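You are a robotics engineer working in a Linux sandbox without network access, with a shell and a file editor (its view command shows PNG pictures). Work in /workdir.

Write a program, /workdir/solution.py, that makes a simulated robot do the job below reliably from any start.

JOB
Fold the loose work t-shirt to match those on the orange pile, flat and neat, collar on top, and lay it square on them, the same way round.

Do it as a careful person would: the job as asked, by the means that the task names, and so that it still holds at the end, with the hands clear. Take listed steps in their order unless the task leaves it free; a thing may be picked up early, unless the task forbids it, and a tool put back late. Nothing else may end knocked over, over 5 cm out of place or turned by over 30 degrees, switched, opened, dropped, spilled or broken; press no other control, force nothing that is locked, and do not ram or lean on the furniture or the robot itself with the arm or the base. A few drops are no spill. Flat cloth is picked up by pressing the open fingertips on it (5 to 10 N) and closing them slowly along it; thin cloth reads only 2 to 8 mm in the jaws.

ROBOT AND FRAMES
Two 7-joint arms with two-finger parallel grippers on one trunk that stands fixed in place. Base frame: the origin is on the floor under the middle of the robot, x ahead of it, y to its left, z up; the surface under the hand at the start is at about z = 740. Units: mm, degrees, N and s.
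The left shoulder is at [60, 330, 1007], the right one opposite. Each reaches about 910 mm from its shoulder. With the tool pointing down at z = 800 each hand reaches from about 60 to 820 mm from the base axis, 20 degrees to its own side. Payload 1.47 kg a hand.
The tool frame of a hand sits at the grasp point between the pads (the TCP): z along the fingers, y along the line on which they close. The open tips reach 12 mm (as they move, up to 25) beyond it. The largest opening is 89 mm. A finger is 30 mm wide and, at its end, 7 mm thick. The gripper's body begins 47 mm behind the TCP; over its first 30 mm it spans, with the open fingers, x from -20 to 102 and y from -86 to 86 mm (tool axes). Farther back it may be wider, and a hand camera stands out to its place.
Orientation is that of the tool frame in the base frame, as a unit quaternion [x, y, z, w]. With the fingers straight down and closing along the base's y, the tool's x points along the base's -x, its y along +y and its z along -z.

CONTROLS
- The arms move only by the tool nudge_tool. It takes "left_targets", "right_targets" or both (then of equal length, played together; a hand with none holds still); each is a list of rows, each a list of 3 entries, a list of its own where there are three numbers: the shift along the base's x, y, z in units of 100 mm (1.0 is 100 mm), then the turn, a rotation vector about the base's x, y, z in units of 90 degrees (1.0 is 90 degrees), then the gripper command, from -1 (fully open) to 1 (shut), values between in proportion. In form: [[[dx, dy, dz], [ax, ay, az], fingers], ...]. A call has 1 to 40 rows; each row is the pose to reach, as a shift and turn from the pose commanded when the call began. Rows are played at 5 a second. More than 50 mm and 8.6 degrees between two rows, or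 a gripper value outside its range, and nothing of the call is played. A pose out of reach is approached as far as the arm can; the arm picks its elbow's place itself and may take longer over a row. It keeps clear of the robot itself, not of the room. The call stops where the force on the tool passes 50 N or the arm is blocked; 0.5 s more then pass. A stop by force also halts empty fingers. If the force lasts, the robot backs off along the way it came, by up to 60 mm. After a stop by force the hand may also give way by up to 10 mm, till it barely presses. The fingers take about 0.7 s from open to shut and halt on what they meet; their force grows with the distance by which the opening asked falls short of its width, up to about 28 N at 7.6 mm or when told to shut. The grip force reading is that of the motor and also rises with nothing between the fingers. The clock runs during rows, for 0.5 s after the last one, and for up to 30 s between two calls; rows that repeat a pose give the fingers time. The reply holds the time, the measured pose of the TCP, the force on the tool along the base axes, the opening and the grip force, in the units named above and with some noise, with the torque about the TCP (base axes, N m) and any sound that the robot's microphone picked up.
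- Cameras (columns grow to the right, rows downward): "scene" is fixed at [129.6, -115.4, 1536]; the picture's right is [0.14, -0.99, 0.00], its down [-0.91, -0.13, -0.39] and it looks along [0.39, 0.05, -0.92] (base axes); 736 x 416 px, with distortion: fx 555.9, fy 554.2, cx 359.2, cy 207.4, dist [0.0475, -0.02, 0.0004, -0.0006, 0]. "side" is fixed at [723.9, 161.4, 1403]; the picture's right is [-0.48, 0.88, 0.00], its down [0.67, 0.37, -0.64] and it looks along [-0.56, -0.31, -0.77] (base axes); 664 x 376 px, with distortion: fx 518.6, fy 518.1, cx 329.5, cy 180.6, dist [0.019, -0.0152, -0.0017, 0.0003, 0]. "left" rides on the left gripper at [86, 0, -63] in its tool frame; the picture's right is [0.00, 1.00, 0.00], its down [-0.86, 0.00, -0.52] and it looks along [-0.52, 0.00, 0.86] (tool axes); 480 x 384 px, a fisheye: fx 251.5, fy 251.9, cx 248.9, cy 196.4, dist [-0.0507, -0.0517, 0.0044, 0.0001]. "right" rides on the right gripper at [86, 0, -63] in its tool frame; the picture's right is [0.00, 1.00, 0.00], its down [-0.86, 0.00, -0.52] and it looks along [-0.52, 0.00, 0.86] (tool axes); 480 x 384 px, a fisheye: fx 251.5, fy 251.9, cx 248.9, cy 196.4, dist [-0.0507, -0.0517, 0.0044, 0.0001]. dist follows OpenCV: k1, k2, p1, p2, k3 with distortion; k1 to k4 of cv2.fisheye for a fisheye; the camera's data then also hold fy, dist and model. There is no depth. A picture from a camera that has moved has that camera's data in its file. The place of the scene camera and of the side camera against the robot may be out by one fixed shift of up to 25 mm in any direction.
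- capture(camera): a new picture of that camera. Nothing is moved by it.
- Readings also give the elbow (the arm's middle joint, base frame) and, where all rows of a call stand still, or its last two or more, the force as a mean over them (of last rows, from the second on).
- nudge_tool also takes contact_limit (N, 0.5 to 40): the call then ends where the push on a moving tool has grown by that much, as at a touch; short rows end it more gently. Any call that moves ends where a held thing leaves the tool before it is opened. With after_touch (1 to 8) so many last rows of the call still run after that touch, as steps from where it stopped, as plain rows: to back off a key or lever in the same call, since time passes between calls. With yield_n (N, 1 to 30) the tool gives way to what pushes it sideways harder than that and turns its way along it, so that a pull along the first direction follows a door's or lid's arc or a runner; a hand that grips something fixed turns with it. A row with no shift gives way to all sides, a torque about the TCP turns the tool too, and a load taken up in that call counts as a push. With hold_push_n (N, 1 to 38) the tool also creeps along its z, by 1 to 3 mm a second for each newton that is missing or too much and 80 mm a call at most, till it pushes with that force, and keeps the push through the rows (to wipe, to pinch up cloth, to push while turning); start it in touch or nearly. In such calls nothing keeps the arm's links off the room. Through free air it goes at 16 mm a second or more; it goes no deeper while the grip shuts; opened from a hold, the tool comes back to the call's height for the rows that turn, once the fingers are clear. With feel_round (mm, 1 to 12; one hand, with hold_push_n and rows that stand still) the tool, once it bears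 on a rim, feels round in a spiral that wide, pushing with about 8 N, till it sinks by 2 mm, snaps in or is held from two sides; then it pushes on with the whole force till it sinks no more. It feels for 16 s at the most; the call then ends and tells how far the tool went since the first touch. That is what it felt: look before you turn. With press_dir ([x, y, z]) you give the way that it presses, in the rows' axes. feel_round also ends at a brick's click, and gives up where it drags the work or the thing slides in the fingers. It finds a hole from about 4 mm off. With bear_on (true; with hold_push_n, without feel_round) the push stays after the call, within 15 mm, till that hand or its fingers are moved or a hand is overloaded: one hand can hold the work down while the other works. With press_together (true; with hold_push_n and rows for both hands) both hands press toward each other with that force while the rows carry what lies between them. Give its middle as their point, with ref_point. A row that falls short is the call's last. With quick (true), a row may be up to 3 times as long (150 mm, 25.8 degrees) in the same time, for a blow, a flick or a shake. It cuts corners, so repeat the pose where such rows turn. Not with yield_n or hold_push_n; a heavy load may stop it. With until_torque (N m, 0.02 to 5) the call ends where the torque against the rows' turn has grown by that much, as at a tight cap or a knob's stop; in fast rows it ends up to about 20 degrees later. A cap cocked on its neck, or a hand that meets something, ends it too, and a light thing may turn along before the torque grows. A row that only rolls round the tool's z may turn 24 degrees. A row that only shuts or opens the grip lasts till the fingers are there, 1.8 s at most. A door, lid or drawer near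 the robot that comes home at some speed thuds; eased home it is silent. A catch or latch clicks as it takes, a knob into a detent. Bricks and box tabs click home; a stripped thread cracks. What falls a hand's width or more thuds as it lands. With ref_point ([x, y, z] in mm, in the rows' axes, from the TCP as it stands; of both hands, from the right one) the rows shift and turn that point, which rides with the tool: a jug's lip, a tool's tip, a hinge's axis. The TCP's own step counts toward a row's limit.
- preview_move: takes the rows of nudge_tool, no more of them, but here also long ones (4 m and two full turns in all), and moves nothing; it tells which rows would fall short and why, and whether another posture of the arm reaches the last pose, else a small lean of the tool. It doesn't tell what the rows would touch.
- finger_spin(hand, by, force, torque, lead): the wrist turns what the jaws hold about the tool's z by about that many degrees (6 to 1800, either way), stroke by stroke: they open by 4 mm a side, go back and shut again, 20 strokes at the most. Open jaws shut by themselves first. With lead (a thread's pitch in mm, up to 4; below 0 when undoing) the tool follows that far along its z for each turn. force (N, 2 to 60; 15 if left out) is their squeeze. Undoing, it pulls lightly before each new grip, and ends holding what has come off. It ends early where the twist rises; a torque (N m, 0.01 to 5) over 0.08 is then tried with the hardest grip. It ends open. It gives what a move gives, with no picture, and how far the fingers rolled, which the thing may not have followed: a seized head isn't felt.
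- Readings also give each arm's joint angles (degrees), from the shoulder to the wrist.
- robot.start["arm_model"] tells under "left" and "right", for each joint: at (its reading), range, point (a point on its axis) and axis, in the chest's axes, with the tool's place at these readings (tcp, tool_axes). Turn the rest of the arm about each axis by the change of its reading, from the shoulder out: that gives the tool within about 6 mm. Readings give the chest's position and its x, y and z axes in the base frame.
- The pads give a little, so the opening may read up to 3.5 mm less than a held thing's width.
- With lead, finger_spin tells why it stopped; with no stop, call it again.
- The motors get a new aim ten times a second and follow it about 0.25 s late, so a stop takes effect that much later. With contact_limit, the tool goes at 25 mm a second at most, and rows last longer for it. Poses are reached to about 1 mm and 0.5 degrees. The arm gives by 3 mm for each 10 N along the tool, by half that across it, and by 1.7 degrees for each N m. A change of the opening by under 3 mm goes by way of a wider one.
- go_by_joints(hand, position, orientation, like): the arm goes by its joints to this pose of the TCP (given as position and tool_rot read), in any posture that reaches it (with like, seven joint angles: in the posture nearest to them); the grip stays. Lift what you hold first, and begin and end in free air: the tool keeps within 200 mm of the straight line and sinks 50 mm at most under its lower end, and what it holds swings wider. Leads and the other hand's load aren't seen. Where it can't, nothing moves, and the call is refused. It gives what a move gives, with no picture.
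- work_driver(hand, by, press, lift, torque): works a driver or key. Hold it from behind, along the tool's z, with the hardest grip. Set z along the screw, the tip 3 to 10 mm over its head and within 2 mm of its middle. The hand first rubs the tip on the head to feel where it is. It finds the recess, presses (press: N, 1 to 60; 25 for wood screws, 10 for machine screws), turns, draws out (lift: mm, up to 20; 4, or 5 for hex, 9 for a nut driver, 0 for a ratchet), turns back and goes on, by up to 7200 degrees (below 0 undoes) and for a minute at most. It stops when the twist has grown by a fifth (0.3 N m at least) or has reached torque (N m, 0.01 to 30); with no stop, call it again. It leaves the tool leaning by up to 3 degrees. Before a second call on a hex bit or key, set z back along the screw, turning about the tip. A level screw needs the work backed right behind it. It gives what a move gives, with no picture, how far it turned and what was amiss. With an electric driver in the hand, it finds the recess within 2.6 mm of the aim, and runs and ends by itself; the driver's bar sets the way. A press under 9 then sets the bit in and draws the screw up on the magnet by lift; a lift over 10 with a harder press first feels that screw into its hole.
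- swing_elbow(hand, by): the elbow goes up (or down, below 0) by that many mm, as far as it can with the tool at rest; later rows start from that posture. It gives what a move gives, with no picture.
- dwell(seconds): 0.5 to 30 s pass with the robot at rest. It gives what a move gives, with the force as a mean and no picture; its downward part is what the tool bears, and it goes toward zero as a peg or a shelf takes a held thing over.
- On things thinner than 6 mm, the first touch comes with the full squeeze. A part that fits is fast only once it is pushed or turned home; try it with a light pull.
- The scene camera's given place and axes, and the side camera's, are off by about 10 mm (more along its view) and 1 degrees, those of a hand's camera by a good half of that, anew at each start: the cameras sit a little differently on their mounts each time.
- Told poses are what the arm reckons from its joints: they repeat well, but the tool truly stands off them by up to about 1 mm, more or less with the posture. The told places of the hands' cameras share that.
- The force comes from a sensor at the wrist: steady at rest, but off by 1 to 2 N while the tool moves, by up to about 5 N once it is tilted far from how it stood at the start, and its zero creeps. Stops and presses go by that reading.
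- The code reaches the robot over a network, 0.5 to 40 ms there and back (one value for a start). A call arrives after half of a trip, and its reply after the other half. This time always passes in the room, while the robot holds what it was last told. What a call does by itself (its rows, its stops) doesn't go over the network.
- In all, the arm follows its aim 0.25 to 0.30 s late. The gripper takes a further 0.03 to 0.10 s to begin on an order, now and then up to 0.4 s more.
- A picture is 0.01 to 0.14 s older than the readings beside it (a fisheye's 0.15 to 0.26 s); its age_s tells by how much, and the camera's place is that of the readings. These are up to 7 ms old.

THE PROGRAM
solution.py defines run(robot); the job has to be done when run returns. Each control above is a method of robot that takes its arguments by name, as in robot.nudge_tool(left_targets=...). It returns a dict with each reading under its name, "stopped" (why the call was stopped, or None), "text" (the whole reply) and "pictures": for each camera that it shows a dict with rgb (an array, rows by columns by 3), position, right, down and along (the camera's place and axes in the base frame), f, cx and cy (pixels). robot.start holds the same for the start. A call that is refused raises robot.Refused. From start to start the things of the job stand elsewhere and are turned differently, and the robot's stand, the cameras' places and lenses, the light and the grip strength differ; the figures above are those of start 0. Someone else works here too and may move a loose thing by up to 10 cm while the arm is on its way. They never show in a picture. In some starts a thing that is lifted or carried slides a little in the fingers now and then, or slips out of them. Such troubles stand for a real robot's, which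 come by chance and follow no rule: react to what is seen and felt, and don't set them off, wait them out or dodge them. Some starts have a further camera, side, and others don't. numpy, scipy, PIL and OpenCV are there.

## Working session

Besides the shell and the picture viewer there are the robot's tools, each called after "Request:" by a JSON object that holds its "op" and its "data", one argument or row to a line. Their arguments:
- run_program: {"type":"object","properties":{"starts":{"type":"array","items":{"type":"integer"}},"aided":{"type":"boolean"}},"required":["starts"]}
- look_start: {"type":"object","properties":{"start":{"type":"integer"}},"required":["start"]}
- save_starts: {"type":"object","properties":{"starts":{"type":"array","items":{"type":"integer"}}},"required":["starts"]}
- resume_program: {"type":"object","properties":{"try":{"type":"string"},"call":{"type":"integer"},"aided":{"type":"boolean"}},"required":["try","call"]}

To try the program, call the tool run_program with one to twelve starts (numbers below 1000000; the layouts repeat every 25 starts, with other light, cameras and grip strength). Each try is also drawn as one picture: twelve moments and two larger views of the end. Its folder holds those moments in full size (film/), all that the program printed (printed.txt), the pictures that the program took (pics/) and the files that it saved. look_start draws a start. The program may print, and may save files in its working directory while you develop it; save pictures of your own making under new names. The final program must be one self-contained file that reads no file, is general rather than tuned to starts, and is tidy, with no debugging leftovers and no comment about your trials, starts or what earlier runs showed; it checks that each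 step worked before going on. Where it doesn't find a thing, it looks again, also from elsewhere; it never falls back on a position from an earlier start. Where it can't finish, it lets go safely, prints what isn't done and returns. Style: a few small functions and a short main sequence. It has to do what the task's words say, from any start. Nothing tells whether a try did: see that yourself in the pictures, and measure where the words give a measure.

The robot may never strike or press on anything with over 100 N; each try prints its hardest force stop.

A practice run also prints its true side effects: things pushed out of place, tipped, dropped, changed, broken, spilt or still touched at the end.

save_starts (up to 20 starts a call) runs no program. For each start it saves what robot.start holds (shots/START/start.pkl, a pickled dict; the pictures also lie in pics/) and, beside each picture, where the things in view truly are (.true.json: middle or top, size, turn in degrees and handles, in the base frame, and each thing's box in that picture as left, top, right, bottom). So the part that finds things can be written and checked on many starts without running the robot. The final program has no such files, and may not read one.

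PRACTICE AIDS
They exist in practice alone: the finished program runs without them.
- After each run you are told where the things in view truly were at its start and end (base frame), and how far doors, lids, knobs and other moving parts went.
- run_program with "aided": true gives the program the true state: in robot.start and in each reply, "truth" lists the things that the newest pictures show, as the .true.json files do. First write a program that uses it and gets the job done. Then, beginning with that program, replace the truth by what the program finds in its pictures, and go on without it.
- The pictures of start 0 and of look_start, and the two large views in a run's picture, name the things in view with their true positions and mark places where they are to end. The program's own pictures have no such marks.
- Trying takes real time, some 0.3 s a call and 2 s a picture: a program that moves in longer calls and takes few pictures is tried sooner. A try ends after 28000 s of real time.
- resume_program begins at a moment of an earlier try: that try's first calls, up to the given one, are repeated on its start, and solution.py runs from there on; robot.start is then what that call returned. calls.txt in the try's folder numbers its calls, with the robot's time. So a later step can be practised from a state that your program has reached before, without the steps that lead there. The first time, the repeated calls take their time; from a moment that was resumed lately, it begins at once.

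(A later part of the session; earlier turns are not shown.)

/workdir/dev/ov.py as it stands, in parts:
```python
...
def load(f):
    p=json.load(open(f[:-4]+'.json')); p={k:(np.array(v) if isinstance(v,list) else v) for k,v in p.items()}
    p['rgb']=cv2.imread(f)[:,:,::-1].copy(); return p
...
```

```bash
cd /workdir; cat dev/see.py; cat dev/e5.py
```

```text
RES, X_FAR, Y_LEFT, MAP = 2.0, 1000.0, 700.0, (450, 800)
GRID = np.stack(np.meshgrid(X_FAR - RES * np.arange(MAP[0]), Y_LEFT - RES * np.arange(MAP[1]), indexing="ij"), -1)


def plan_view(pic, z):
    """A hand camera's picture as seen from above on the level z; black where the camera does not see."""
    d = np.dstack([GRID, np.full(MAP, z)]) - pic["position"]
    x, y, depth = d @ pic["right"], d @ pic["down"], d @ pic["along"]
    r = np.hypot(x, y) + 1e-9
    t = np.arctan2(r, depth)
    s = t * np.polyval([*pic["dist"][3::-1], 1], t * t) / r
    u = np.where(t < 1.1, pic["f"] * x * s + pic["cx"], -9)
    return cv2.remap(np.ascontiguousarray(pic["rgb"]), u.astype(np.float32), (pic["fy"] * y * s + pic["cy"]).astype(np.float32), cv2.INTER_LINEAR)


def orange(view):
    r, g, b = np.moveaxis(cv2.GaussianBlur(view, (3, 3), 0).astype(float), 2, 0)
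    return ((r - b) > 0.27 * (r + b) + 8) & (r > 1.25 * g)


def outlines(mask, least=30000):
    mask = cv2.morphologyEx(mask.astype(np.uint8), cv2.MORPH_OPEN, np.ones((3, 3), np.uint8))
    found = cv2.findContours(mask, cv2.RETR_EXTERNAL, cv2.CHAIN_APPROX_NONE)[0]
    return [GRID[c[:, 0, 1], c[:, 0, 0]] for c in found if cv2.contourArea(c) * RES ** 2 > least]


def viewpoint(xy, z, yaw, lean):
    """The hand's pose that puts its camera over xy, tipped toward looking straight down."""
    p = pose((0, 0), z, yaw, -lean * along(yaw))
    tcp, rot = tool_frame(p)
    return p + np.r_[xy - (tcp + rot.apply([86, 0, -63]))[:2], 0, 0, 0, 0]


def look(A, hand, middle, level, yaw, offset=0, lean=15, z=1130):
    """Outlines of the cloth at middle in two opposite views, whose errors cancel in the mean."""
    found = []
    for a in sorted((yaw, yaw + 180 * SIDE[hand]), key=lambda a: abs(a - A.at[hand][3])):
        A.move({hand: [reachable(hand, viewpoint(middle - offset * along(a), z, a, lean))]}, step=110, gap=89, quick=True)
        shapes = outlines(orange(plan_view(A.shot(hand), level)))
        found.append(min(shapes, key=lambda c: np.linalg.norm(c.mean(0) - middle)))
    return found


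def side_line(pts, axis, sign, span):
    """Straight fit t(s) to the outline's side: s runs along axis, t to its left."""
    s, t = pts @ axis, pts @ [-axis[1], axis[0]]
    keep = (s > span[0]) & (s < span[1]) & (sign * (t - (t.min() + t.max()) / 2) > 0)
    return np.polyfit(s[keep], t[keep], 1)


def box(pts, toward):
    """Middle, heading, length and width of an oblong outline; its long axis points roughly at toward."""
    angle = cv2.minAreaRect(pts.astype(np.float32))[2]
    angle = toward + (angle - toward + 45) % 90 - 45
    for _ in range(2):
        s = pts @ along(angle)
        span = (s.min() + 45, s.max() - 60)
        lines = [side_line(pts, along(angle), k, span) for k in (1, -1)]
        sides = [np.polyval(l, (s.min() + s.max()) / 2) for l in lines]
        middle = along(angle) * (s.min() + s.max()) / 2 + along(angle + 90) * np.mean(sides)
        angle += np.degrees(np.arctan((lines[0][0] + lines[1][0]) / 2))
    return np.r_[middle, angle, np.ptp(s) + RES, sides[0] - sides[1] + RES, np.degrees(lines[0][0] - lines[1][0])]

AIR = 0
NECKS = {(664, 34): 0, (664, 58): 1, (660, 46): 2, (677, 13): 3, (687, 39): 4, (715, 93): 5, (674, 164): 6, (686, 110): 7, (706, 20): 8, (693, 101): 9, (648, 1): 10, (730, 116): 11, (663, 6): 12, (670, 3): 13, (696, 66): 14, (661, 84): 15, (633, 50): 16, (668, 51): 17, (656, -3): 18, (695, 25): 19, (642, 100): 20, (646, 59): 21, (667, -31): 22, (739, 102): 23, (692, 32): 24}



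def held(mid, z, h, tilt, span, slope=90, back=0):
    """Both hands on the fold; the packet runs from them toward heading h, sloping down by slope."""
    t, d = along(h - 90), along(h)
    st, ct, sb, cb = np.sin(np.radians(tilt)), np.cos(np.radians(tilt)), np.sin(np.radians(slope)), np.cos(np.radians(slope))
    e = np.r_[t * ct - d * st * cb, st * sb] * span / 2
    c = np.r_[mid, z]
    ridge = h - 90 + (heading(e) - h + 90 + 180) % 360 - 180
    lean = tilt * sb * along(ridge)
    left = pose(c - e, (c - e)[2], ridge + 180, lean)
    out = heading(left[:2] - SHOULDER["left"][:2])
    way = along(out - np.interp(left[0], (220, 380), (24, 0)))
    return {"left": reachable("left", left, way, most=628), "right": reachable("right", pose(c + e, (c + e)[2], ridge, lean - 5 * along(ridge) + back * along(ridge + 90)))}


VARS = {0: (119, 35, 6, 7, 44, 0, 885), 1: (129, 35, 14, 7, 44, 0, 885), 2: (119, 20, 6, 10, 44, 25, 885), 3: (129, 20, 14, 10, 44, 25, 885),
        4: (119, 35, 6, 7, 60, 0, 895), 5: (129, 35, 14, 7, 60, 25, 895), 6: (119, 20, 6, 10, 60, 0, 885), 7: (129, 20, 14, 10, 60, 25, 885),
        8: (124, 28, 0, 7, 44, 25, 885), 9: (124, 28, 22, 10, 60, 0, 885), 19: (124, 28, 10, 5, 44, 25, 885), 22: (124, 28, 10, 8, 52, 0, 885)}


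def job(robot):
    A = Arms(robot)
    t = robot.start["truth"][0]
    HL, HR, SR, SL = [np.array(c[:2], float) for c in t["own_corners"]]
    N = np.array(t["neck"][:2], float)
    lay = NECKS.get((int(N[0]), int(N[1])), -1)
    hem_in, dzr, inside, force, width, back, limit = VARS[lay]
    log("layout", lay, VARS[lay])
    for h in HANDS:
        A.home(h)
    A.move({"right": [viewpoint(np.array([470, -560]), 1130, -90, 15)]}, step=110, quick=True)
    A.shot("right"); truth(A.seen, "pile")
    pile = max([x for x in A.seen["truth"] if "folded" in x["name"]], key=lambda x: x["centre"][2])
    P = np.array(pile["centre"][:2], float); ph = pile["yaw"] + 90; ptop = pile["centre"][2] + 10
    log("pile seen", np.round([box(c, 0) for c in look(A, "right", P, ptop - 5, -90)], 1).tolist())
    A.home("right", pose((500, -400), 1000, -180))
    look(A, "left", np.array(t["centre"][:2]), 744, 0, 80, 8)
    eu = unit(SL - SR); ev = np.array([-eu[1], eu[0]]); yaw = heading(-ev)
    e = unit(HL - HR); n = np.array([e[1], -e[0]]); a = heading(n)
    hem = HR + hem_in * e - 3 * n
    g = pose(hem, TABLE + 6, a + 270, -6 * n)
    A.home("left", up(g, 200))
    pinch(A, {"left": g}, 36, 2.5)
    top = pose(N + 330 * ev - 20 * eu, TABLE + 285, yaw + 230)
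    mid = (top + g) / 2 + [0, 0, 30, 0, 0, 0]
    brief(A.move({"left": [up(A.at["left"], 40) - np.r_[20 * n, 0, 0, 0, 0], mid, top]}, step=35, ease=1), "hem up")
    A.shot("left"); A.shot("right")
    sh = reachable("right", pose(N + 28 * ev - 136 * eu, TABLE + 2, yaw - 180), ev)
    pinch(A, {"right": sh}, 36, 5)
    x0, y0, D, lean = 310, 60, 640, 70
    def pair(x, z, d=D, dz=0, ll=lean):
        return {"left": pose((x + 15, y0 + d / 2), z, 180, (0, -ll)), "right": pose((x, y0 - d / 2), z + dz, -270)}
    first = {"left": up(A.at["left"], 10), "right": up(A.at["right"], 120) + [-20, 0, 0, 0, 0, 0]}
    brief(A.move(both(first, pair(x0 + 30, TABLE + 400, D - 60, 0, lean / 2), pair(x0, TABLE + 555)), step=40, ease=2), "hang")
    A.shot("left"); A.shot("right")
    brief(A.move(both(pair(x0 + 20, TABLE + 520, D, 5), pair(x0 + 290, TABLE + 275, D, dzr, lean * .7)), step=35, ease=1), "phase 1")
    brief(A.move(both(pair(x0 + 150, TABLE + 150, D, dzr * .43, lean * .6), pair(x0 - 10, TABLE + 15 + AIR, D, 0, lean * .4)), step=35, ease=1), "phase 2")
    let_go(A, HANDS)
    A.move({h: [up(A.at[h], 150) + [60, 0, 0, 0, 0, 0]] for h in HANDS}, step=110, gap=89, quick=True)
    A.home("right", pose((400, -400), 1050, -180)); A.home("left", viewpoint(np.array([500, 50]), 1130, 180, 8))
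    seen = [box(c, -90) for c in look(A, "left", np.array([430, 50]), 748, 0, 70, 8)]
    truth(A.seen, "strip"); log("strip seen", np.round(seen, 1).tolist())
    S = np.mean(seen, 0); sh = S[2]
    c0 = S[:2] + along(sh) * (S[3] / 2 - 369)
    Wd = S[4] - 2 * inside
    goals = {"left": pose(c0 + along(sh + 90) * Wd / 2, TABLE + 8, sh + 90, -5 * along(sh + 90)), "right": pose(c0 - along(sh + 90) * Wd / 2, TABLE + 8, sh - 90, 5 * along(sh + 90))}
    for h in HANDS:
        A.home(h, up(goals[h], 200))
    pinch(A, goals, width, force)
    A.shot("left"); A.shot("right")
    Wd = np.linalg.norm(A.at["left"][:2] - A.at["right"][:2])
    brief(A.move(both(held(c0, TABLE + 100, sh, 0, Wd), held(c0, TABLE + 400, sh, 0, Wd)), step=35, ease=1), "half")
    A.shot("side"); A.shot("left"); A.shot("right")
    M = P - along(ph) * 176
    NL = M + along(ph + 90) * Wd / 2
    for tilt in range(0, 37):
        if np.linalg.norm(NL + along(ph + tilt) * (355 * np.cos(np.radians(tilt)) + 20) - SHOULDER["left"][:2]) < limit:
            break
    h = ph + tilt
    d = along(h)
    far_s = 345 * np.cos(np.radians(tilt)) + 143 * np.sin(np.radians(tilt))
    log("pile", P, ph, "NL", NL, np.linalg.norm(NL - SHOULDER["left"][:2]), "tilt", tilt, "far", far_s)
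    def at(s, slope, back=0, lift=0):
        b = np.radians(slope)
        return held(M + d * s * (1 - np.cos(b)), ptop + 15 + s * np.sin(b) + lift, h, tilt, Wd, slope, back)
    over = at(far_s + 15, 90, 0, 15)
    om = (over["left"][:3] + over["right"][:3]) / 2
    way = [held(c0 + (om[:2] - c0) * k ** 2, TABLE + 400 + (om[2] - TABLE - 400) * min(1, 2 * k), sh + (h - sh) * min(1, k * 1.25), tilt * k ** 2, Wd) for k in np.linspace(0.1, 1, 10)]
    brief(A.move(both(*way), step=35, ease=3), "over pile")
    A.shot("side"); A.shot("scene"); A.shot("left"); A.shot("right"); truth(A.seen, "over")
    s0 = Wd / 2 * np.sin(np.radians(tilt)) + 40
    way = [at(far_s + (s0 - far_s) * k, 90 - 30 * k, back * k, AIR * k) for k in np.linspace(0, 1, 8)] + [at(s0, b, back, AIR) for b in (35, 15, 0)]
    brief(A.move(both(*way[:4]), step=30, ease=1), "landing")
    A.shot("left"); A.shot("right"); truth(A.seen, "landing")
    brief(A.move(both(*way[4:]), step=30, ease=1), "laid")
    A.shot("left"); A.shot("right"); truth(A.seen, "laid")
    A.play({h: [A.at[h]] * 2 for h in HANDS}, {h: [30] for h in HANDS})
    A.move({h: [A.at[h] + np.r_[-60 * tool_frame(A.at[h])[1].apply([0, 0, 1]) + [0, 0, 25], 0, 0, 0]] for h in HANDS}, step=20)
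    A.move({"left": [pose((400, 0), 1050, 90)], "right": [pose(P, 1100, -130)]}, step=110, gap=89, quick=True)
    A.home("right", viewpoint(P, 1130, -90, 15))
    log("end seen", np.round([box(c, 0) for c in look(A, "right", P, ptop + 10, -90)], 1).tolist()); truth(A.seen, "end")
    brief(A.last, "end")
```

View /workdir/start0/pics/000_scene.png

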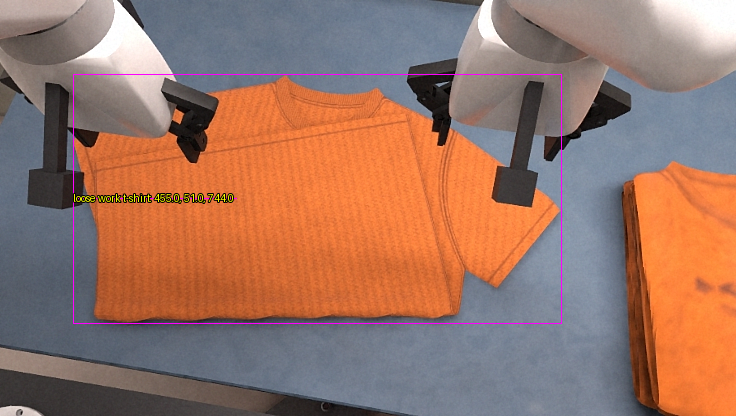

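```bash
cd /workdir; ls runs/011_start0 runs/011_start0/pics runs/011_start0/film; cat runs/011_start0/log.txt | cut -c1-420; cat dev/rel.py dev/mont.py dev/ov.py dev/q.sh
```

```text
runs/011_start0:
calls.txt
film
film.png
log.txt
pics
printed.txt
solution.py

runs/011_start0/film:
00_0s.png
01_12s.png
02_20s.png
03_37s.png
04_43s.png
05_61s.png
06_67s.png
07_78s.png
08_88s.png
09_99s.png
10_105s.png
11_116s.png

runs/011_start0/pics:
000_left.json
000_left.png
000_right.json
000_right.png
000_scene.json
000_scene.png
000_side.json
000_side.png
005_right.json
005_right.png
007_right.json
007_right.png
010_right.json
010_right.png
013_left.json
013_left.png
016_left.json
016_left.png
024_left.json
024_left.png
025_right.json
025_right.png
032_left.json
032_left.png
033_right.json
033_right.png
044_left.json
044_left.png
047_left.json
047_left.png
055_left.json
055_left.png
056_right.json
056_right.png
058_side.json
058_side.png
059_left.json
059_left.png
060_right.json
060_right.png
063_side.json
063_side.png
064_scene.json
064_scene.png
065_left.json
065_left.png
066_right.json
066_right.png
068_left.json
068_left.png
069_right.json
069_right.png
072_left.json
072_left.png
073_right.json
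073_right.png
080_right.json
080_right.png
082_right.json
082_right.png
layout 0 (119, 35, 6, 7, 44, 0, 885)
TRUTH pile {'name': 'loose work t-shirt', 'centre': [455.0, 51.0, 744.0], 'corners': [[246.0, 277.0, 741.0], [380.0, -263.0, 743.0], [534.0, -328.0, 741.0], [511.0, 414.0, 742.0]], 'top_z': 758.0, 'own_corners': [[474.0, 364.0, 747.0], [642.0, -100.0, 746.0], [534.0, -328.0, 741.0], [531.0, 395.0, 741.0]], 'neck': [664.0, 34.0, 742.0]}
TRUTH pile {'name': 'folded orange t-shirt', 'centre': [428.0, -577.0, 789.0], 'yaw': -87.0}
TRUTH pile {'name': 'folded orange t-shirt', 'centre': [437.0, -577.0, 769.0], 'yaw': -86.0}
TRUTH pile {'name': 'folded orange t-shirt', 'centre': [442.0, -574.0, 749.0], 'yaw': -88.0}
pile seen [[412.7, -576.9, 3.9, 342.9, 264.8, 2.5], [434.0, -574.3, 2.1, 345.3, 266.4, 3.3]]
pinch t=37.2 wall=110  | l p=[602, 12, 769] F=[-0.6, 0.4, 2.8] w=3.3 g=3.3 q=[31, 48, -3, 80, 8, 57, 134] | r p=[500, -400, 1025] F=[0.0, -0.1, 0.1] w=88.8 g=0.1 q=[-6, -6, -3, 115, 0, 72, -9]
hem up t=40.4 wall=145  | l p=[333, 12, 1050] F=[0.5, -0.4, -0.8] w=3.3 g=3.4 q=[40, -12, 8, 116, 2, 76, 98] | r p=[500, -400, 1025] F=[0.1, 0.0, 0.0] w=88.8 g=0.1 q=[-6, -6, -3, 115, 0, 72, -9]
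pinch t=47.4 wall=236  | l p=[333, 13, 1050] F=[0.1, 0.0, -0.5] w=3.3 g=3.5 q=[40, -12, 8, 116, 2, 76, 98] | r p=[638, -103, 767] F=[0.1, -0.3, 5.0] w=4.1 g=27.1 q=[14, 43, 9, 89, -8, 48, 26]
hang t=52.4 wall=366  | l p=[326, 403, 1304] F=[-0.8, 1.6, 0.0] w=3.3 g=3.6 q=[53, -54, -58, 98, 27, 106, 16] | r p=[309, -260, 1318] F=[0.2, 1.3, -0.5] w=3.7 g=27.6 q=[4, -20, 6, 74, 3, 126, 102]
phase 1 t=56.5 wall=452  | l p=[614, 400, 1032] F=[-0.9, 0.7, 0.2] w=3.3 g=4.2 q=[110, -54, -103, 79, -3, 86, -1] | r p=[600, -260, 1076] F=[0.1, 1.5, -0.6] w=3.7 g=27.7 q=[3, 14, 6, 82, -1, 84, 98]
phase 2 t=60.6 wall=542  | l p=[316, 391, 778] F=[-0.4, 0.8, 0.5] w=3.3 g=4.2 q=[49, -37, -90, 160, -23, 42, -15] | r p=[300, -260, 781] F=[0.2, 0.8, 0.1] w=3.7 g=27.5 q=[8, -19, 10, 173, 8, 27, 101]
let go t=63.0 wall=557  | l p=[314, 392, 848] F=[-0.8, 1.4, 0.1] w=30.3 g=0.0 q=[33, -45, -69, 158, -19, 56, -11] | r p=[299, -260, 851] F=[-0.1, 0.2, 0.1] w=29.6 g=0.0 q=[10, -36, 8, 169, 6, 47, 102]
TRUTH strip {'name': 'loose work t-shirt', 'centre': [427.0, 21.0, 745.0], 'corners': [[296.0, 386.0, 760.0], [281.0, -265.0, 742.0], [558.0, -279.0, 751.0], [585.0, 380.0, 752.0]], 'top_z': 765.0, 'own_corners': [[495.0, 381.0, 742.0], [360.0, 380.0, 741.0], [478.0, -168.0, 745.0], [355.0, -148.0, 741.0]], 'neck': [423.0, -287.0, 742.0]}
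TRUTH strip {'name': 'folded orange t-shirt', 'centre': [428.0, -577.0, 789.0], 'yaw': -87.0}
TRUTH strip {'name': 'folded orange t-shirt', 'centre': [437.0, -577.0, 769.0], 'yaw': -86.0}
TRUTH strip {'name': 'folded orange t-shirt', 'centre': [442.0, -574.0, 749.0], 'yaw': -88.0}
strip seen [[429.7, 41.0, -91.6, 700.5, 291.5, -1.6], [427.8, 53.3, -91.4, 700.7, 290.1, -1.8]]
pinch t=88.4 wall=785  | l p=[573, 62, 768] F=[0.3, 0.3, 6.4] w=2.2 g=21.9 q=[13, 39, 16, 96, -11, 50, -148] | r p=[289, 72, 769] F=[-0.3, -0.1, 7.0] w=8.9 g=3.2 q=[62, 17, 0, 133, -10, 27, 72]
half t=92.5 wall=918  | l p=[567, 65, 1162] F=[0.0, 0.1, -0.5] w=1.9 g=21.9 q=[14, 24, 21, 55, -9, 99, -149] | r p=[286, 67, 1162] F=[0.3, 0.2, -0.5] w=3.3 g=19.1 q=[58, -3, 5, 89, -4, 93, 64]
pile [ 428. -577.] 3.0 NL [ 244.91680688 -446.45334607] 798.1691700915716 tilt 10 far 364.59036419558277
over pile t=99.2 wall=1066  | l p=[577, -348, 1192] F=[0.1, 1.8, 1.0] w=1.9 g=21.9 q=[44, 46, 14, 53, -9, 12, -22] | r p=[642, -627, 1254] F=[-0.3, 0.8, -0.7] w=2.2 g=17.2 q=[6, 26, -53, 55, 23, 75, -140]
TRUTH over {'name': 'loose work t-shirt', 'centre': [625.0, -509.0, 1037.0], 'corners': [[514.0, -369.0, 880.0], [603.0, -685.0, 927.0], [708.0, -689.0, 931.0], [664.0, -303.0, 909.0]], 'top_z': 1237.0, 'own_corners': [[522.0, -360.0, 874.0], [623.0, -682.0, 920.0], [635.0, -606.0, 927.0], [587.0, -346.0, 888.0]], 'neck': [634.0, -565.0, 856.0]}
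landing t=102.2 wall=1122  | l p=[400, -396, 1041] F=[-0.3, 1.7, 0.1] w=1.9 g=21.7 q=[58, 46, 13, 53, -10, 46, -11] | r p=[456, -678, 1093] F=[0.2, 0.2, -0.5] w=2.2 g=16.4 q=[11, 12, -58, 89, 8, 81, -148]
TRUTH landing {'name': 'loose work t-shirt', 'centre': [462.0, -549.0, 882.0], 'corners': [[397.0, -359.0, 854.0], [441.0, -738.0, 850.0], [611.0, -684.0, 798.0], [552.0, -390.0, 775.0]], 'top_z': 1078.0, 'own_corners': [[433.0, -423.0, 758.0], [476.0, -714.0, 803.0], [528.0, -630.0, 800.0], [442.0, -385.0, 741.0]], 'neck': [607.0, -578.0, 801.0]}
TRUTH landing {'name': 'folded orange t-shirt', 'centre': [428.0, -577.0, 789.0], 'yaw': -87.0}
TRUTH landing {'name': 'folded orange t-shirt', 'centre': [437.0, -577.0, 769.0], 'yaw': -86.0}
TRUTH landing {'name': 'folded orange t-shirt', 'centre': [442.0, -574.0, 749.0], 'yaw': -88.0}
laid t=105.5 wall=1204  | l p=[246, -436, 836] F=[-0.2, 1.1, 0.5] w=1.9 g=21.6 q=[66, 62, 18, 54, -8, 44, -11] | r p=[260, -728, 839] F=[0.6, -0.3, 1.4] w=2.2 g=16.7 q=[-6, 18, -60, 126, 22, 51, -174]
TRUTH laid {'name': 'loose work t-shirt', 'centre': [399.0, -567.0, 801.0], 'corners': [[230.0, -441.0, 794.0], [244.0, -723.0, 805.0], [579.0, -726.0, 817.0], [554.0, -399.0, 767.0]], 'top_z': 839.0, 'own_corners': [[432.0, -421.0, 751.0], [457.0, -722.0, 793.0], [524.0, -639.0, 801.0], [445.0, -384.0, 741.0]], 'neck': [604.0, -577.0, 801.0]}
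TRUTH laid {'name': 'folded orange t-shirt', 'centre': [428.0, -577.0, 789.0], 'yaw': -87.0}
TRUTH laid {'name': 'folded orange t-shirt', 'centre': [437.0, -577.0, 769.0], 'yaw': -86.0}
TRUTH laid {'name': 'folded orange t-shirt', 'centre': [442.0, -574.0, 749.0], 'yaw': -88.0}
end seen [[413.2, -570.5, 1.9, 375.0, 340.2, 4.9], [429.1, -563.9, 0.5, 372.8, 339.1, 5.4]]
TRUTH end {'name': 'loose work t-shirt', 'centre': [400.0, -566.0, 801.0], 'corners': [[228.0, -441.0, 805.0], [241.0, -727.0, 815.0], [581.0, -724.0, 812.0], [554.0, -399.0, 766.0]], 'top_z': 839.0, 'own_corners': [[432.0, -421.0, 751.0], [458.0, -722.0, 793.0], [524.0, -639.0, 801.0], [445.0, -384.0, 741.0]], 'neck': [604.0, -577.0, 801.0]}
TRUTH end {'name': 'folded orange t-shirt', 'centre': [428.0, -577.0, 789.0], 'yaw': -87.0}
TRUTH end {'name': 'folded orange t-shirt', 'centre': [437.0, -577.0, 769.0], 'yaw': -86.0}
TRUTH end {'name': 'folded orange t-shirt', 'centre': [442.0, -574.0, 749.0], 'yaw': -88.0}
end t=115.9 wall=1261  | l p=[399, -2, 1074] F=[0.4, 0.1, 0.2] w=88.8 g=0.0 q=[32, -1, 12, 100, 0, 81, -46] | r p=[428, -511, 1154] F=[0.3, -0.2, 0.0] w=88.8 g=0.1 q=[-40, -17, 18, 106, -9, 85, 68]
import sys,glob,re,ast,numpy as np
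run=sys.argv[1]; tags=sys.argv[2:]
for d in sorted(glob.glob(f'runs/{int(run):03d}_*'),key=lambda d:int(d.split('start')[1])):
    L=open(d+'/log.txt').read().split('\n')
    piles=[ast.literal_eval(l[l.index('{'):]) for l in L if l.startswith('TRUTH') and 'folded' in l]
    if not piles: continue
    p=max(piles,key=lambda x:x['centre'][2]); P=np.array(p['centre'][:2]); a=np.radians(p['yaw']+90); f=np.array([np.cos(a),np.sin(a)]); lft=np.array([-f[1],f[0]])
    F=lambda c:'(%4d %4d %3d)'%((c[:2]-P)@f,(c[:2]-P)@lft,c[2]-799)
    print(d[5:],[l for l in L if l.startswith('layout')][0],[l[l.index('tilt'):][:8] for l in L if l.startswith('pile') and 'tilt' in l])
    for tag in tags:
        for l in L:
            if l.startswith('TRUTH '+tag) and 'loose' in l:
                t=ast.literal_eval(l[l.index('{'):])
                print('  %-8s neck'%tag,F(np.array(t['neck'])),'own',*[F(np.array(c)) for c in t['own_corners']],'| corners',*[F(np.array(c)) for c in t['corners']],'top',t['top_z']-799)
import sys,glob,cv2,numpy as np,os
# mont.py run cols width pattern...
run,cols,w=sys.argv[1],int(sys.argv[2]),int(sys.argv[3])
runs=sorted(glob.glob(f'runs/{int(run):03d}_*') if run.isdigit() else glob.glob('runs/'+run))
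fs=[]
for run in runs:
  for p in sys.argv[4:]: fs+=sorted(glob.glob(f'{run}/{p}.png'))
ims=[]
for f in fs:
    im=cv2.imread(f); im=cv2.resize(im,(w,int(im.shape[0]*w/im.shape[1])),interpolation=cv2.INTER_AREA)
    cv2.putText(im,(f.split('/')[1][9:]+' ' if len(runs)>1 else '')+os.path.basename(f)[:-4],(4,16),0,0.55,(0,255,255),2); ims.append(im)
rows=[]
for i in range(0,len(ims),cols):
    r=ims[i:i+cols]; h=max(x.shape[0] for x in r)
    r=[np.pad(x,((0,h-x.shape[0]),(0,0),(0,0))) for x in r]; r=np.hstack(r)
    rows.append(np.pad(r,((0,0),(0,cols*w-r.shape[1]),(0,0))))
cv2.imwrite('dev/m.png',np.vstack(rows))
import sys,glob; sys.path.insert(0,'dev')
from lib0 import *
import json
def load(f):
    p=json.load(open(f[:-4]+'.json')); p={k:(np.array(v) if isinstance(v,list) else v) for k,v in p.items()}
    p['rgb']=cv2.imread(f)[:,:,::-1].copy(); return p
def grid(im,res,xr,yr):
    im=im.copy()
    for x in range(100,1000,100):
        r=int((xr[1]-x)/res); cv2.line(im,(0,r),(8,r),(255,255,0),1); cv2.putText(im,str(x),(10,r+4),0,0.35,(255,255,0),1)
    for y in range(-800,800,100):
        c=int((yr[1]-y)/res); cv2.line(im,(c,0),(c,8),(255,255,0),1); cv2.putText(im,str(y),(c-12,20),0,0.35,(255,255,0),1)
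    for x in range(100,1000,100):
        for y in range(-800,800,100):
            cv2.circle(im,(int((yr[1]-y)/res),int((xr[1]-x)/res)),1,(255,255,255),-1)
    return im
if __name__=='__main__':
    # ov.py run cols res z x0 x1 y0 y1 sel...   (sel: cam:index)
    run=sys.argv[1]; cols=int(sys.argv[2]); res=float(sys.argv[3]); z=float(sys.argv[4]); xr=tuple(map(int,sys.argv[5:7])); yr=tuple(map(int,sys.argv[7:9]))
    runs=sorted(glob.glob(f'runs/{int(run):03d}_*') if run.isdigit() else glob.glob('runs/'+run)); ims=[]
    for r in runs:
        for sel in sys.argv[9:]:
            cam,i=sel.split(':'); fs=sorted(glob.glob(f'{r}/pics/*_{cam}.png'))
            try: f=fs[int(i)]
            except IndexError: continue
            im=grid(ortho(load(f),z,res,xr,yr),res,xr,yr); cv2.putText(im,r[14:]+' '+f.split('/')[-1][:-4],(30,im.shape[0]-8),0,0.5,(255,255,255),1); ims.append(im)
    while len(ims)%cols: ims.append(ims[0]*0)
    cv2.imwrite('dev/m.png',np.vstack([np.hstack(ims[i:i+cols]) for i in range(0,len(ims),cols)])[:,:,::-1])
# q.sh RUN pattern
grep -H "$2" runs/$1_*/log.txt | sed 's/F=\[[^]]*\] w=[0-9.]* g=[0-9.]* //g; s/runs.[0-9]*_start//; s/.log.txt//; s/wall=[0-9]* *//' | cut -c1-260
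```

```bash
cd /workdir; python dev/mont.py 11 4 480 'pics/082_right' ; python dev/rel.py 11 end | cut -c1-260
```

```text
011_start0 layout 0 (119, 35, 6, 7, 44, 0, 885) ['tilt 10 ']
  end      neck ( 175   -9   2) own (  12  155 -48) (  22 -146  -6) (  92  -66   2) (  27  191 -58) | corners (-192  146   6) (-194 -140  16) ( 145 -154  13) ( 135  171 -33) top 40.0
011_start1 layout 1 (129, 35, 14, 7, 44, 0, 885) ['tilt 15 ']
011_start2 layout 2 (119, 20, 6, 10, 44, 25, 885) ['tilt 22 ']
  end      neck ( 144   22   1) own (  85  172 -47) (  29  -46   1) (  68   -7  13) (  84  111   8) | corners (-195  137  14) (-178 -138  16) ( 139 -104  11) (  89  185 -37) top 47.0
011_start3 layout 3 (129, 20, 14, 10, 44, 25, 885) ['tilt 15 ']
  end      neck ( 150   45   1) own (  31  182 -57) (  46 -118   1) (  79  -32   6) (  63   85   3) | corners (-193  133  -2) (-185 -135   9) ( 153 -102  23) (  74  207 -57) top 43.0
011_start4 layout 4 (119, 35, 6, 7, 60, 0, 895) ['tilt 21 ']
  end      neck ( 142   44   1) own (  44  155 -51) (  16  -93   4) (  40   -5   3) (  54  102   1) | corners (-196 -134   8) ( 118 -111   2) ( 103  182 -42) (-204  147  25) top 57.0
011_start5 layout 5 (129, 35, 14, 7, 60, 25, 895) ['tilt 18 ']
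011_start6 layout 6 (119, 20, 6, 10, 60, 0, 885) ['tilt 12 ']
  end      neck ( 154   29   1) own (  33  148 -57) (  12  -92   1) (  72   -2   7) (  78   75   1) | corners (-191 -137  12) ( 130 -142   8) ( 144  141  -5) (-194  139  -1) top 47.0
011_start7 layout 7 (129, 20, 14, 10, 60, 25, 885) ['tilt 18 ']
  end      neck ( 129   39   1) own (  49  156 -57) (  45  -92   1) (  65  -18   5) (  62   92   1) | corners (-189 -128  19) (  86 -122   3) ( 149  118   2) (-202  136  10) top 52.0
011_start8 layout 8 (124, 28, 0, 7, 44, 25, 885) ['tilt 9 f']
  end      neck ( 201   15  -5) own (   6  142 -52) (  65 -146 -24) (  90  -72   4) (  35  176 -58) | corners (-186  131   7) (-124 -179  -9) ( 212  -35   2) (  34  227 -47) top 42.0
011_start9 layout 9 (124, 28, 22, 10, 60, 0, 885) ['tilt 13 ']
  end      neck ( 129   28   1) own (  74  156 -10) (  59  -99   7) (  45  -11   1) (  44   52   1) | corners (-209  137  11) (-200 -129  21) ( 114 -130  10) ( 125  141  -2) top 52.0
011_start19 layout 19 (124, 28, 10, 5, 44, 25, 885) ['tilt 18 ']
011_start22 layout 22 (124, 28, 10, 8, 52, 0, 885) ['tilt 27 ']
  end      neck ( 120   42   1) own (  54  180 -57) (   5  -73   1) (  28    7   5) (  68  145   0) | corners (-194 -135  11) ( 112 -108   3) ( 100  171 -20) (-204  125  16) top 55.0
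```

View /workdir/dev/m.png

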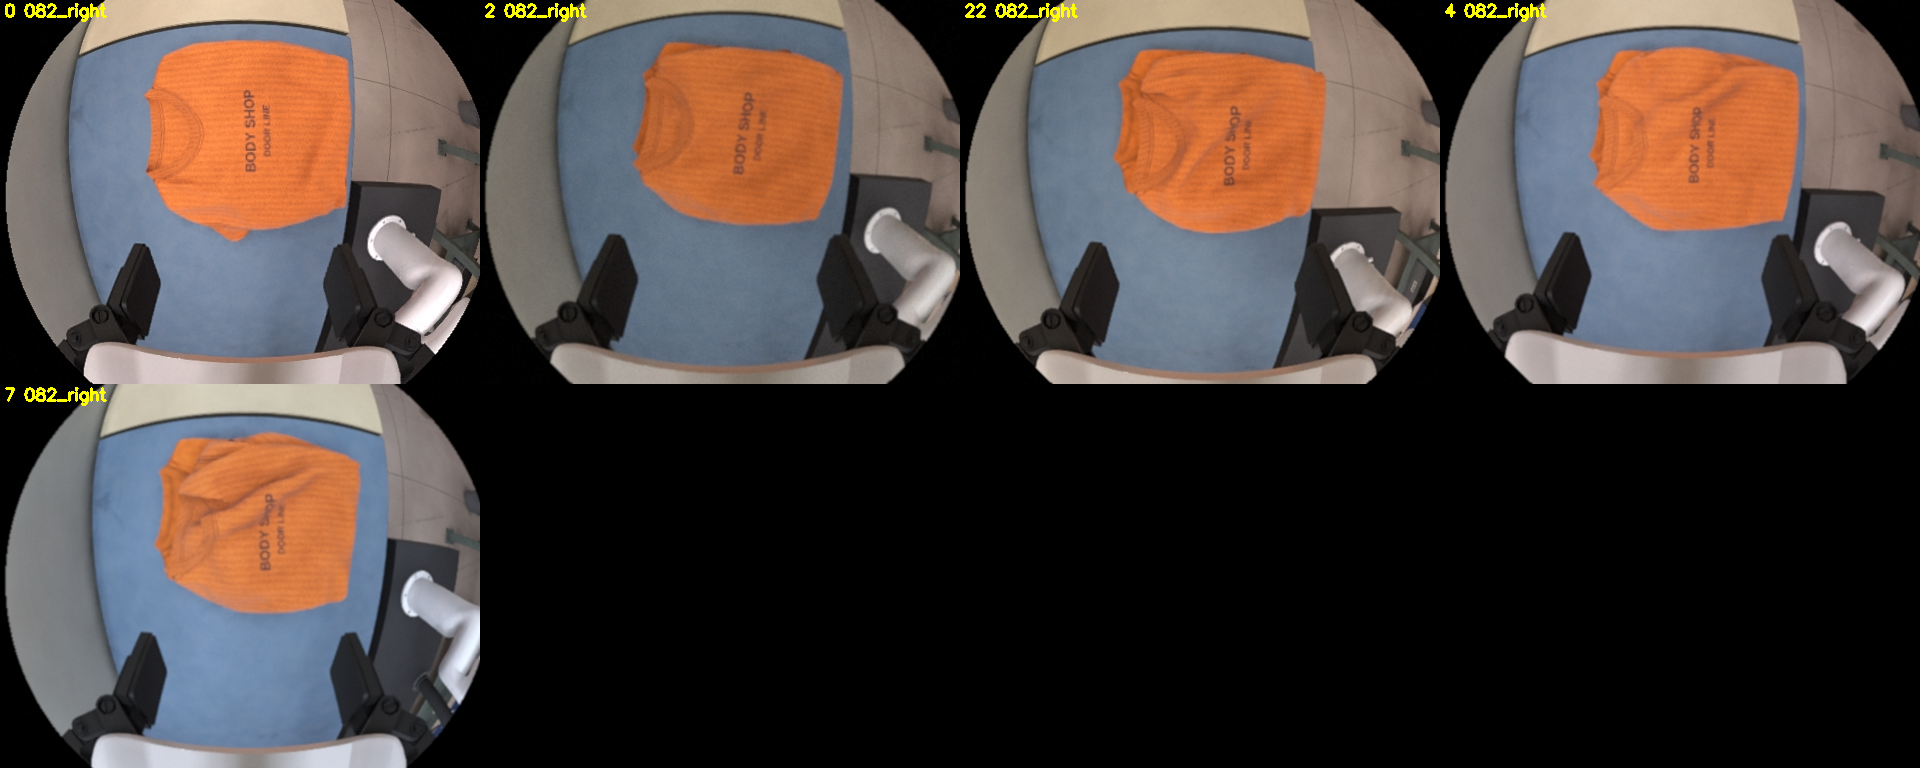

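View /workdir/runs/011_start0/film.png

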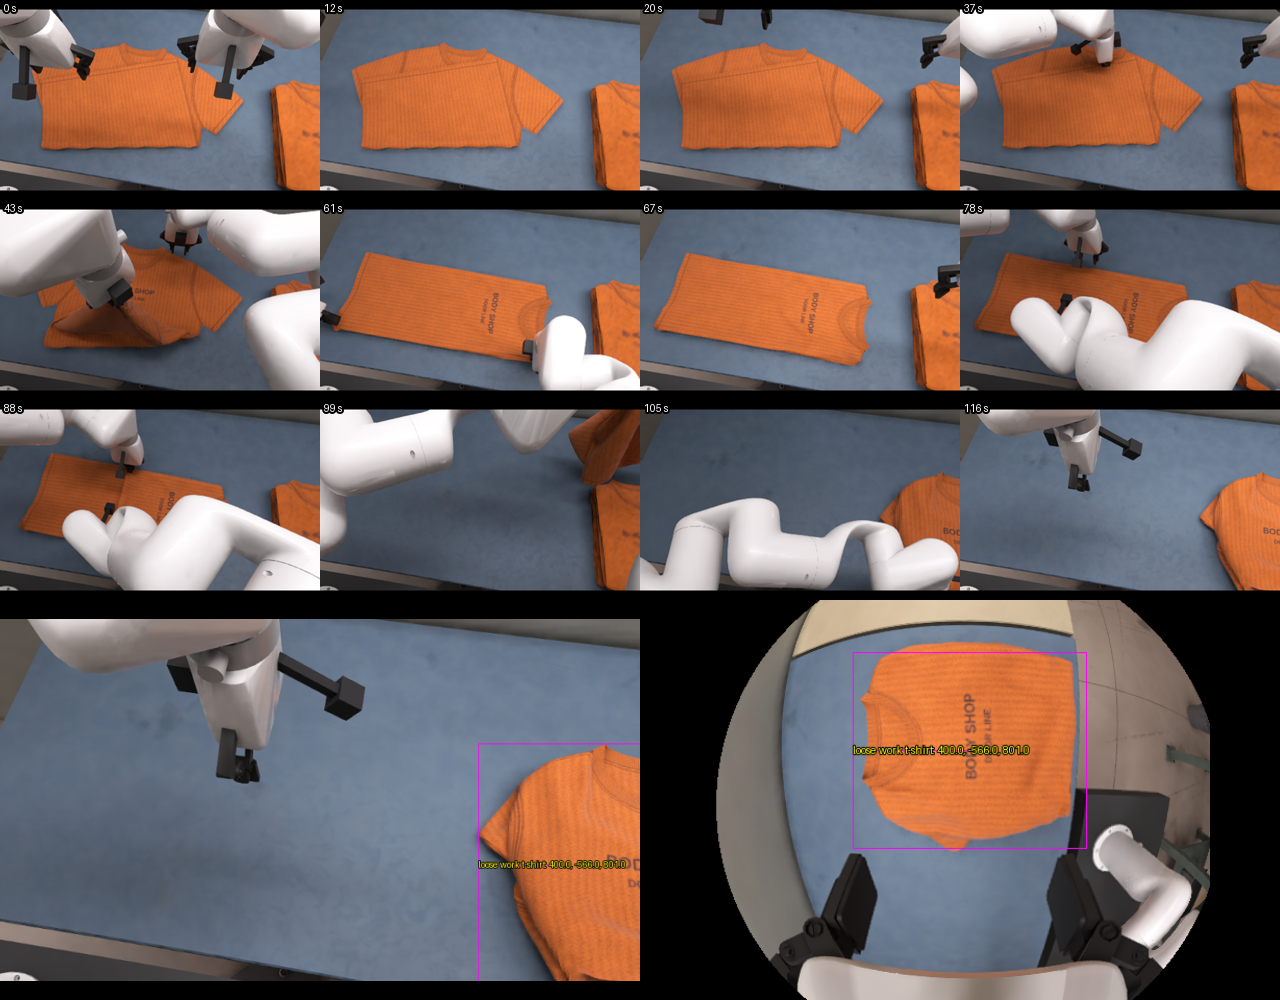

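```bash
cd /workdir; python dev/rel.py 11 over | cut -c1-160; python dev/mont.py 11 4 480 'pics/058_side' 'pics/063_side'; cat > dev/tab.py <<'E'
import json,glob,numpy as np
for s in range(25):
    T={}
    for f in glob.glob(f'shots/{s}/pics/*.true.json'):
        d=json.load(open(f)); d=d if isinstance(d,list) else d.get('things',d)
        for t in d: T[(t['name'],tuple(t.get('centre',t.get('top',[0]))))]=t
    ps=[t for t in T.values() if 'folded' in t['name']]
    oth=[(t['name'],t.get('centre')) for t in T.values() if 'shirt' not in t['name']]
    if not ps: print(s,'no pile',oth); continue
    p=max(ps,key=lambda t:t['centre'][2]); P=np.array(p['centre'][:2]); a=np.radians(p['yaw']+90); f=np.array([np.cos(a),np.sin(a)]); l=np.array([-f[1],f[0]])
    S=np.array([60,330])
    D=lambda u,v:int(np.linalg.norm(P+u*f+v*l-S))
    print(s,P,p['yaw']+90,len(ps),'NL',D(-186,135),'f120',D(120,135),'f186',D(186,135),oth)
E
python dev/tab.py
```

```text
011_start0 layout 0 (119, 35, 6, 7, 44, 0, 885) ['tilt 10 ']
  over     neck ( 206    1  57) own ( 105  211  75) ( 189 -115 121) ( 205  -39 128) ( 170  222  89) | corners (  96  203  81) ( 169 -117 128) ( 273 -126 132) ( 
011_start1 layout 1 (129, 35, 14, 7, 44, 0, 885) ['tilt 15 ']
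  over     neck ( 227   60  92) own ( 171  207  80) ( 219  -62 138) ( 224   -2 163) ( 191  109 147) | corners ( 123  205 148) ( 163  -69 157) ( 305  -64 140) ( 
011_start2 layout 2 (119, 20, 6, 10, 44, 25, 885) ['tilt 22 ']
  over     neck ( 239   70 106) own ( 156  206  60) ( 194  -20 153) ( 231   58 178) ( 184  156 128) | corners ( 106  252 310) ( 289  -55 194) ( 334   12 172) ( 
011_start3 layout 3 (129, 20, 14, 10, 44, 25, 885) ['tilt 15 ']
  over     neck ( 218   71  80) own ( 154  219  71) ( 190  -87 133) ( 219    4 133) ( 192  107 135) | corners ( 124  212  95) ( 197  -91 159) ( 316  -35 127) ( 
011_start4 layout 4 (119, 35, 6, 7, 60, 0, 895) ['tilt 21 ']
  over     neck ( 226   88  95) own ( 163  184  93) ( 227  -40 166) ( 219   53 168) ( 178  136 143) | corners ( 126  274 372) ( 191  -48 180) ( 313  -11 171) ( 
011_start5 layout 5 (129, 35, 14, 7, 60, 25, 895) ['tilt 18 ']
  over     neck ( 239   47 104) own ( 169  175  77) ( 232  -62 158) ( 208   41 177) ( 188  113 153) | corners ( 135  231 345) ( 179  -63 174) ( 332  -78 182) ( 
011_start6 layout 6 (119, 20, 6, 10, 60, 0, 885) ['tilt 12 ']
  over     neck ( 230   55  78) own ( 173  172  88) ( 191  -78 139) ( 216   28 146) ( 199   85 130) | corners ( 135  191 172) ( 179  -80 143) ( 291  -89 142) ( 
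011_start7 layout 7 (129, 20, 14, 10, 60, 25, 885) ['tilt 18 ']
  over     neck ( 223   76 107) own ( 168  173  79) ( 243  -61 152) ( 226   21 168) ( 189  110 155) | corners ( 125  222 337) ( 191  -56 166) ( 300  -72 184) ( 
011_start8 layout 8 (124, 28, 0, 7, 44, 25, 885) ['tilt 9 f']
  over     neck ( 212   20  34) own ( 117  212  78) ( 193 -134 123) ( 210  -50 111) ( 172  203  89) | corners ( 117  212  78) ( 193 -134 123) ( 264 -124 115) ( 
011_start9 layout 9 (124, 28, 22, 10, 60, 0, 885) ['tilt 13 ']
  over     neck ( 223   57 101) own ( 178  138  94) ( 243  -83 149) ( 222   26 168) ( 207   61 184) | corners ( 135  198 301) ( 211 -119 167) ( 306  -83 154) ( 
011_start19 layout 19 (124, 28, 10, 5, 44, 25, 885) ['tilt 18 ']
  over     neck ( 231   51  86) own ( 159  197  77) ( 184  -53 157) ( 225   24 158) ( 187  123 125) | corners ( 126  230 345) ( 173  -49 162) ( 307  -48 167) ( 
011_start22 layout 22 (124, 28, 10, 8, 52, 0, 885) ['tilt 27 ']
  over     neck ( 228  100 112) own ( 128  237  43) ( 206   11 164) ( 220  108 186) ( 176  172 128) | corners (  88  264 333) ( 197    3 168) ( 327    1 198) ( 
0 no pile []
1 no pile []
2 no pile []
3 no pile []
4 no pile []
5 no pile []
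6 no pile []
7 no pile []
8 [ 456. -574.] 7.0 3 NL 816 f120 905 f186 936 []
9 no pile []
10 no pile []
11 no pile []
12 no pile []
13 no pile []
14 no pile []
15 no pile []
16 no pile []
17 no pile []
18 no pile []
19 no pile []
20 [ 423. -520.] -8.0 1 NL 718 f120 887 f186 933 []
21 no pile []
22 no pile []
23 no pile []
24 no pile []
```

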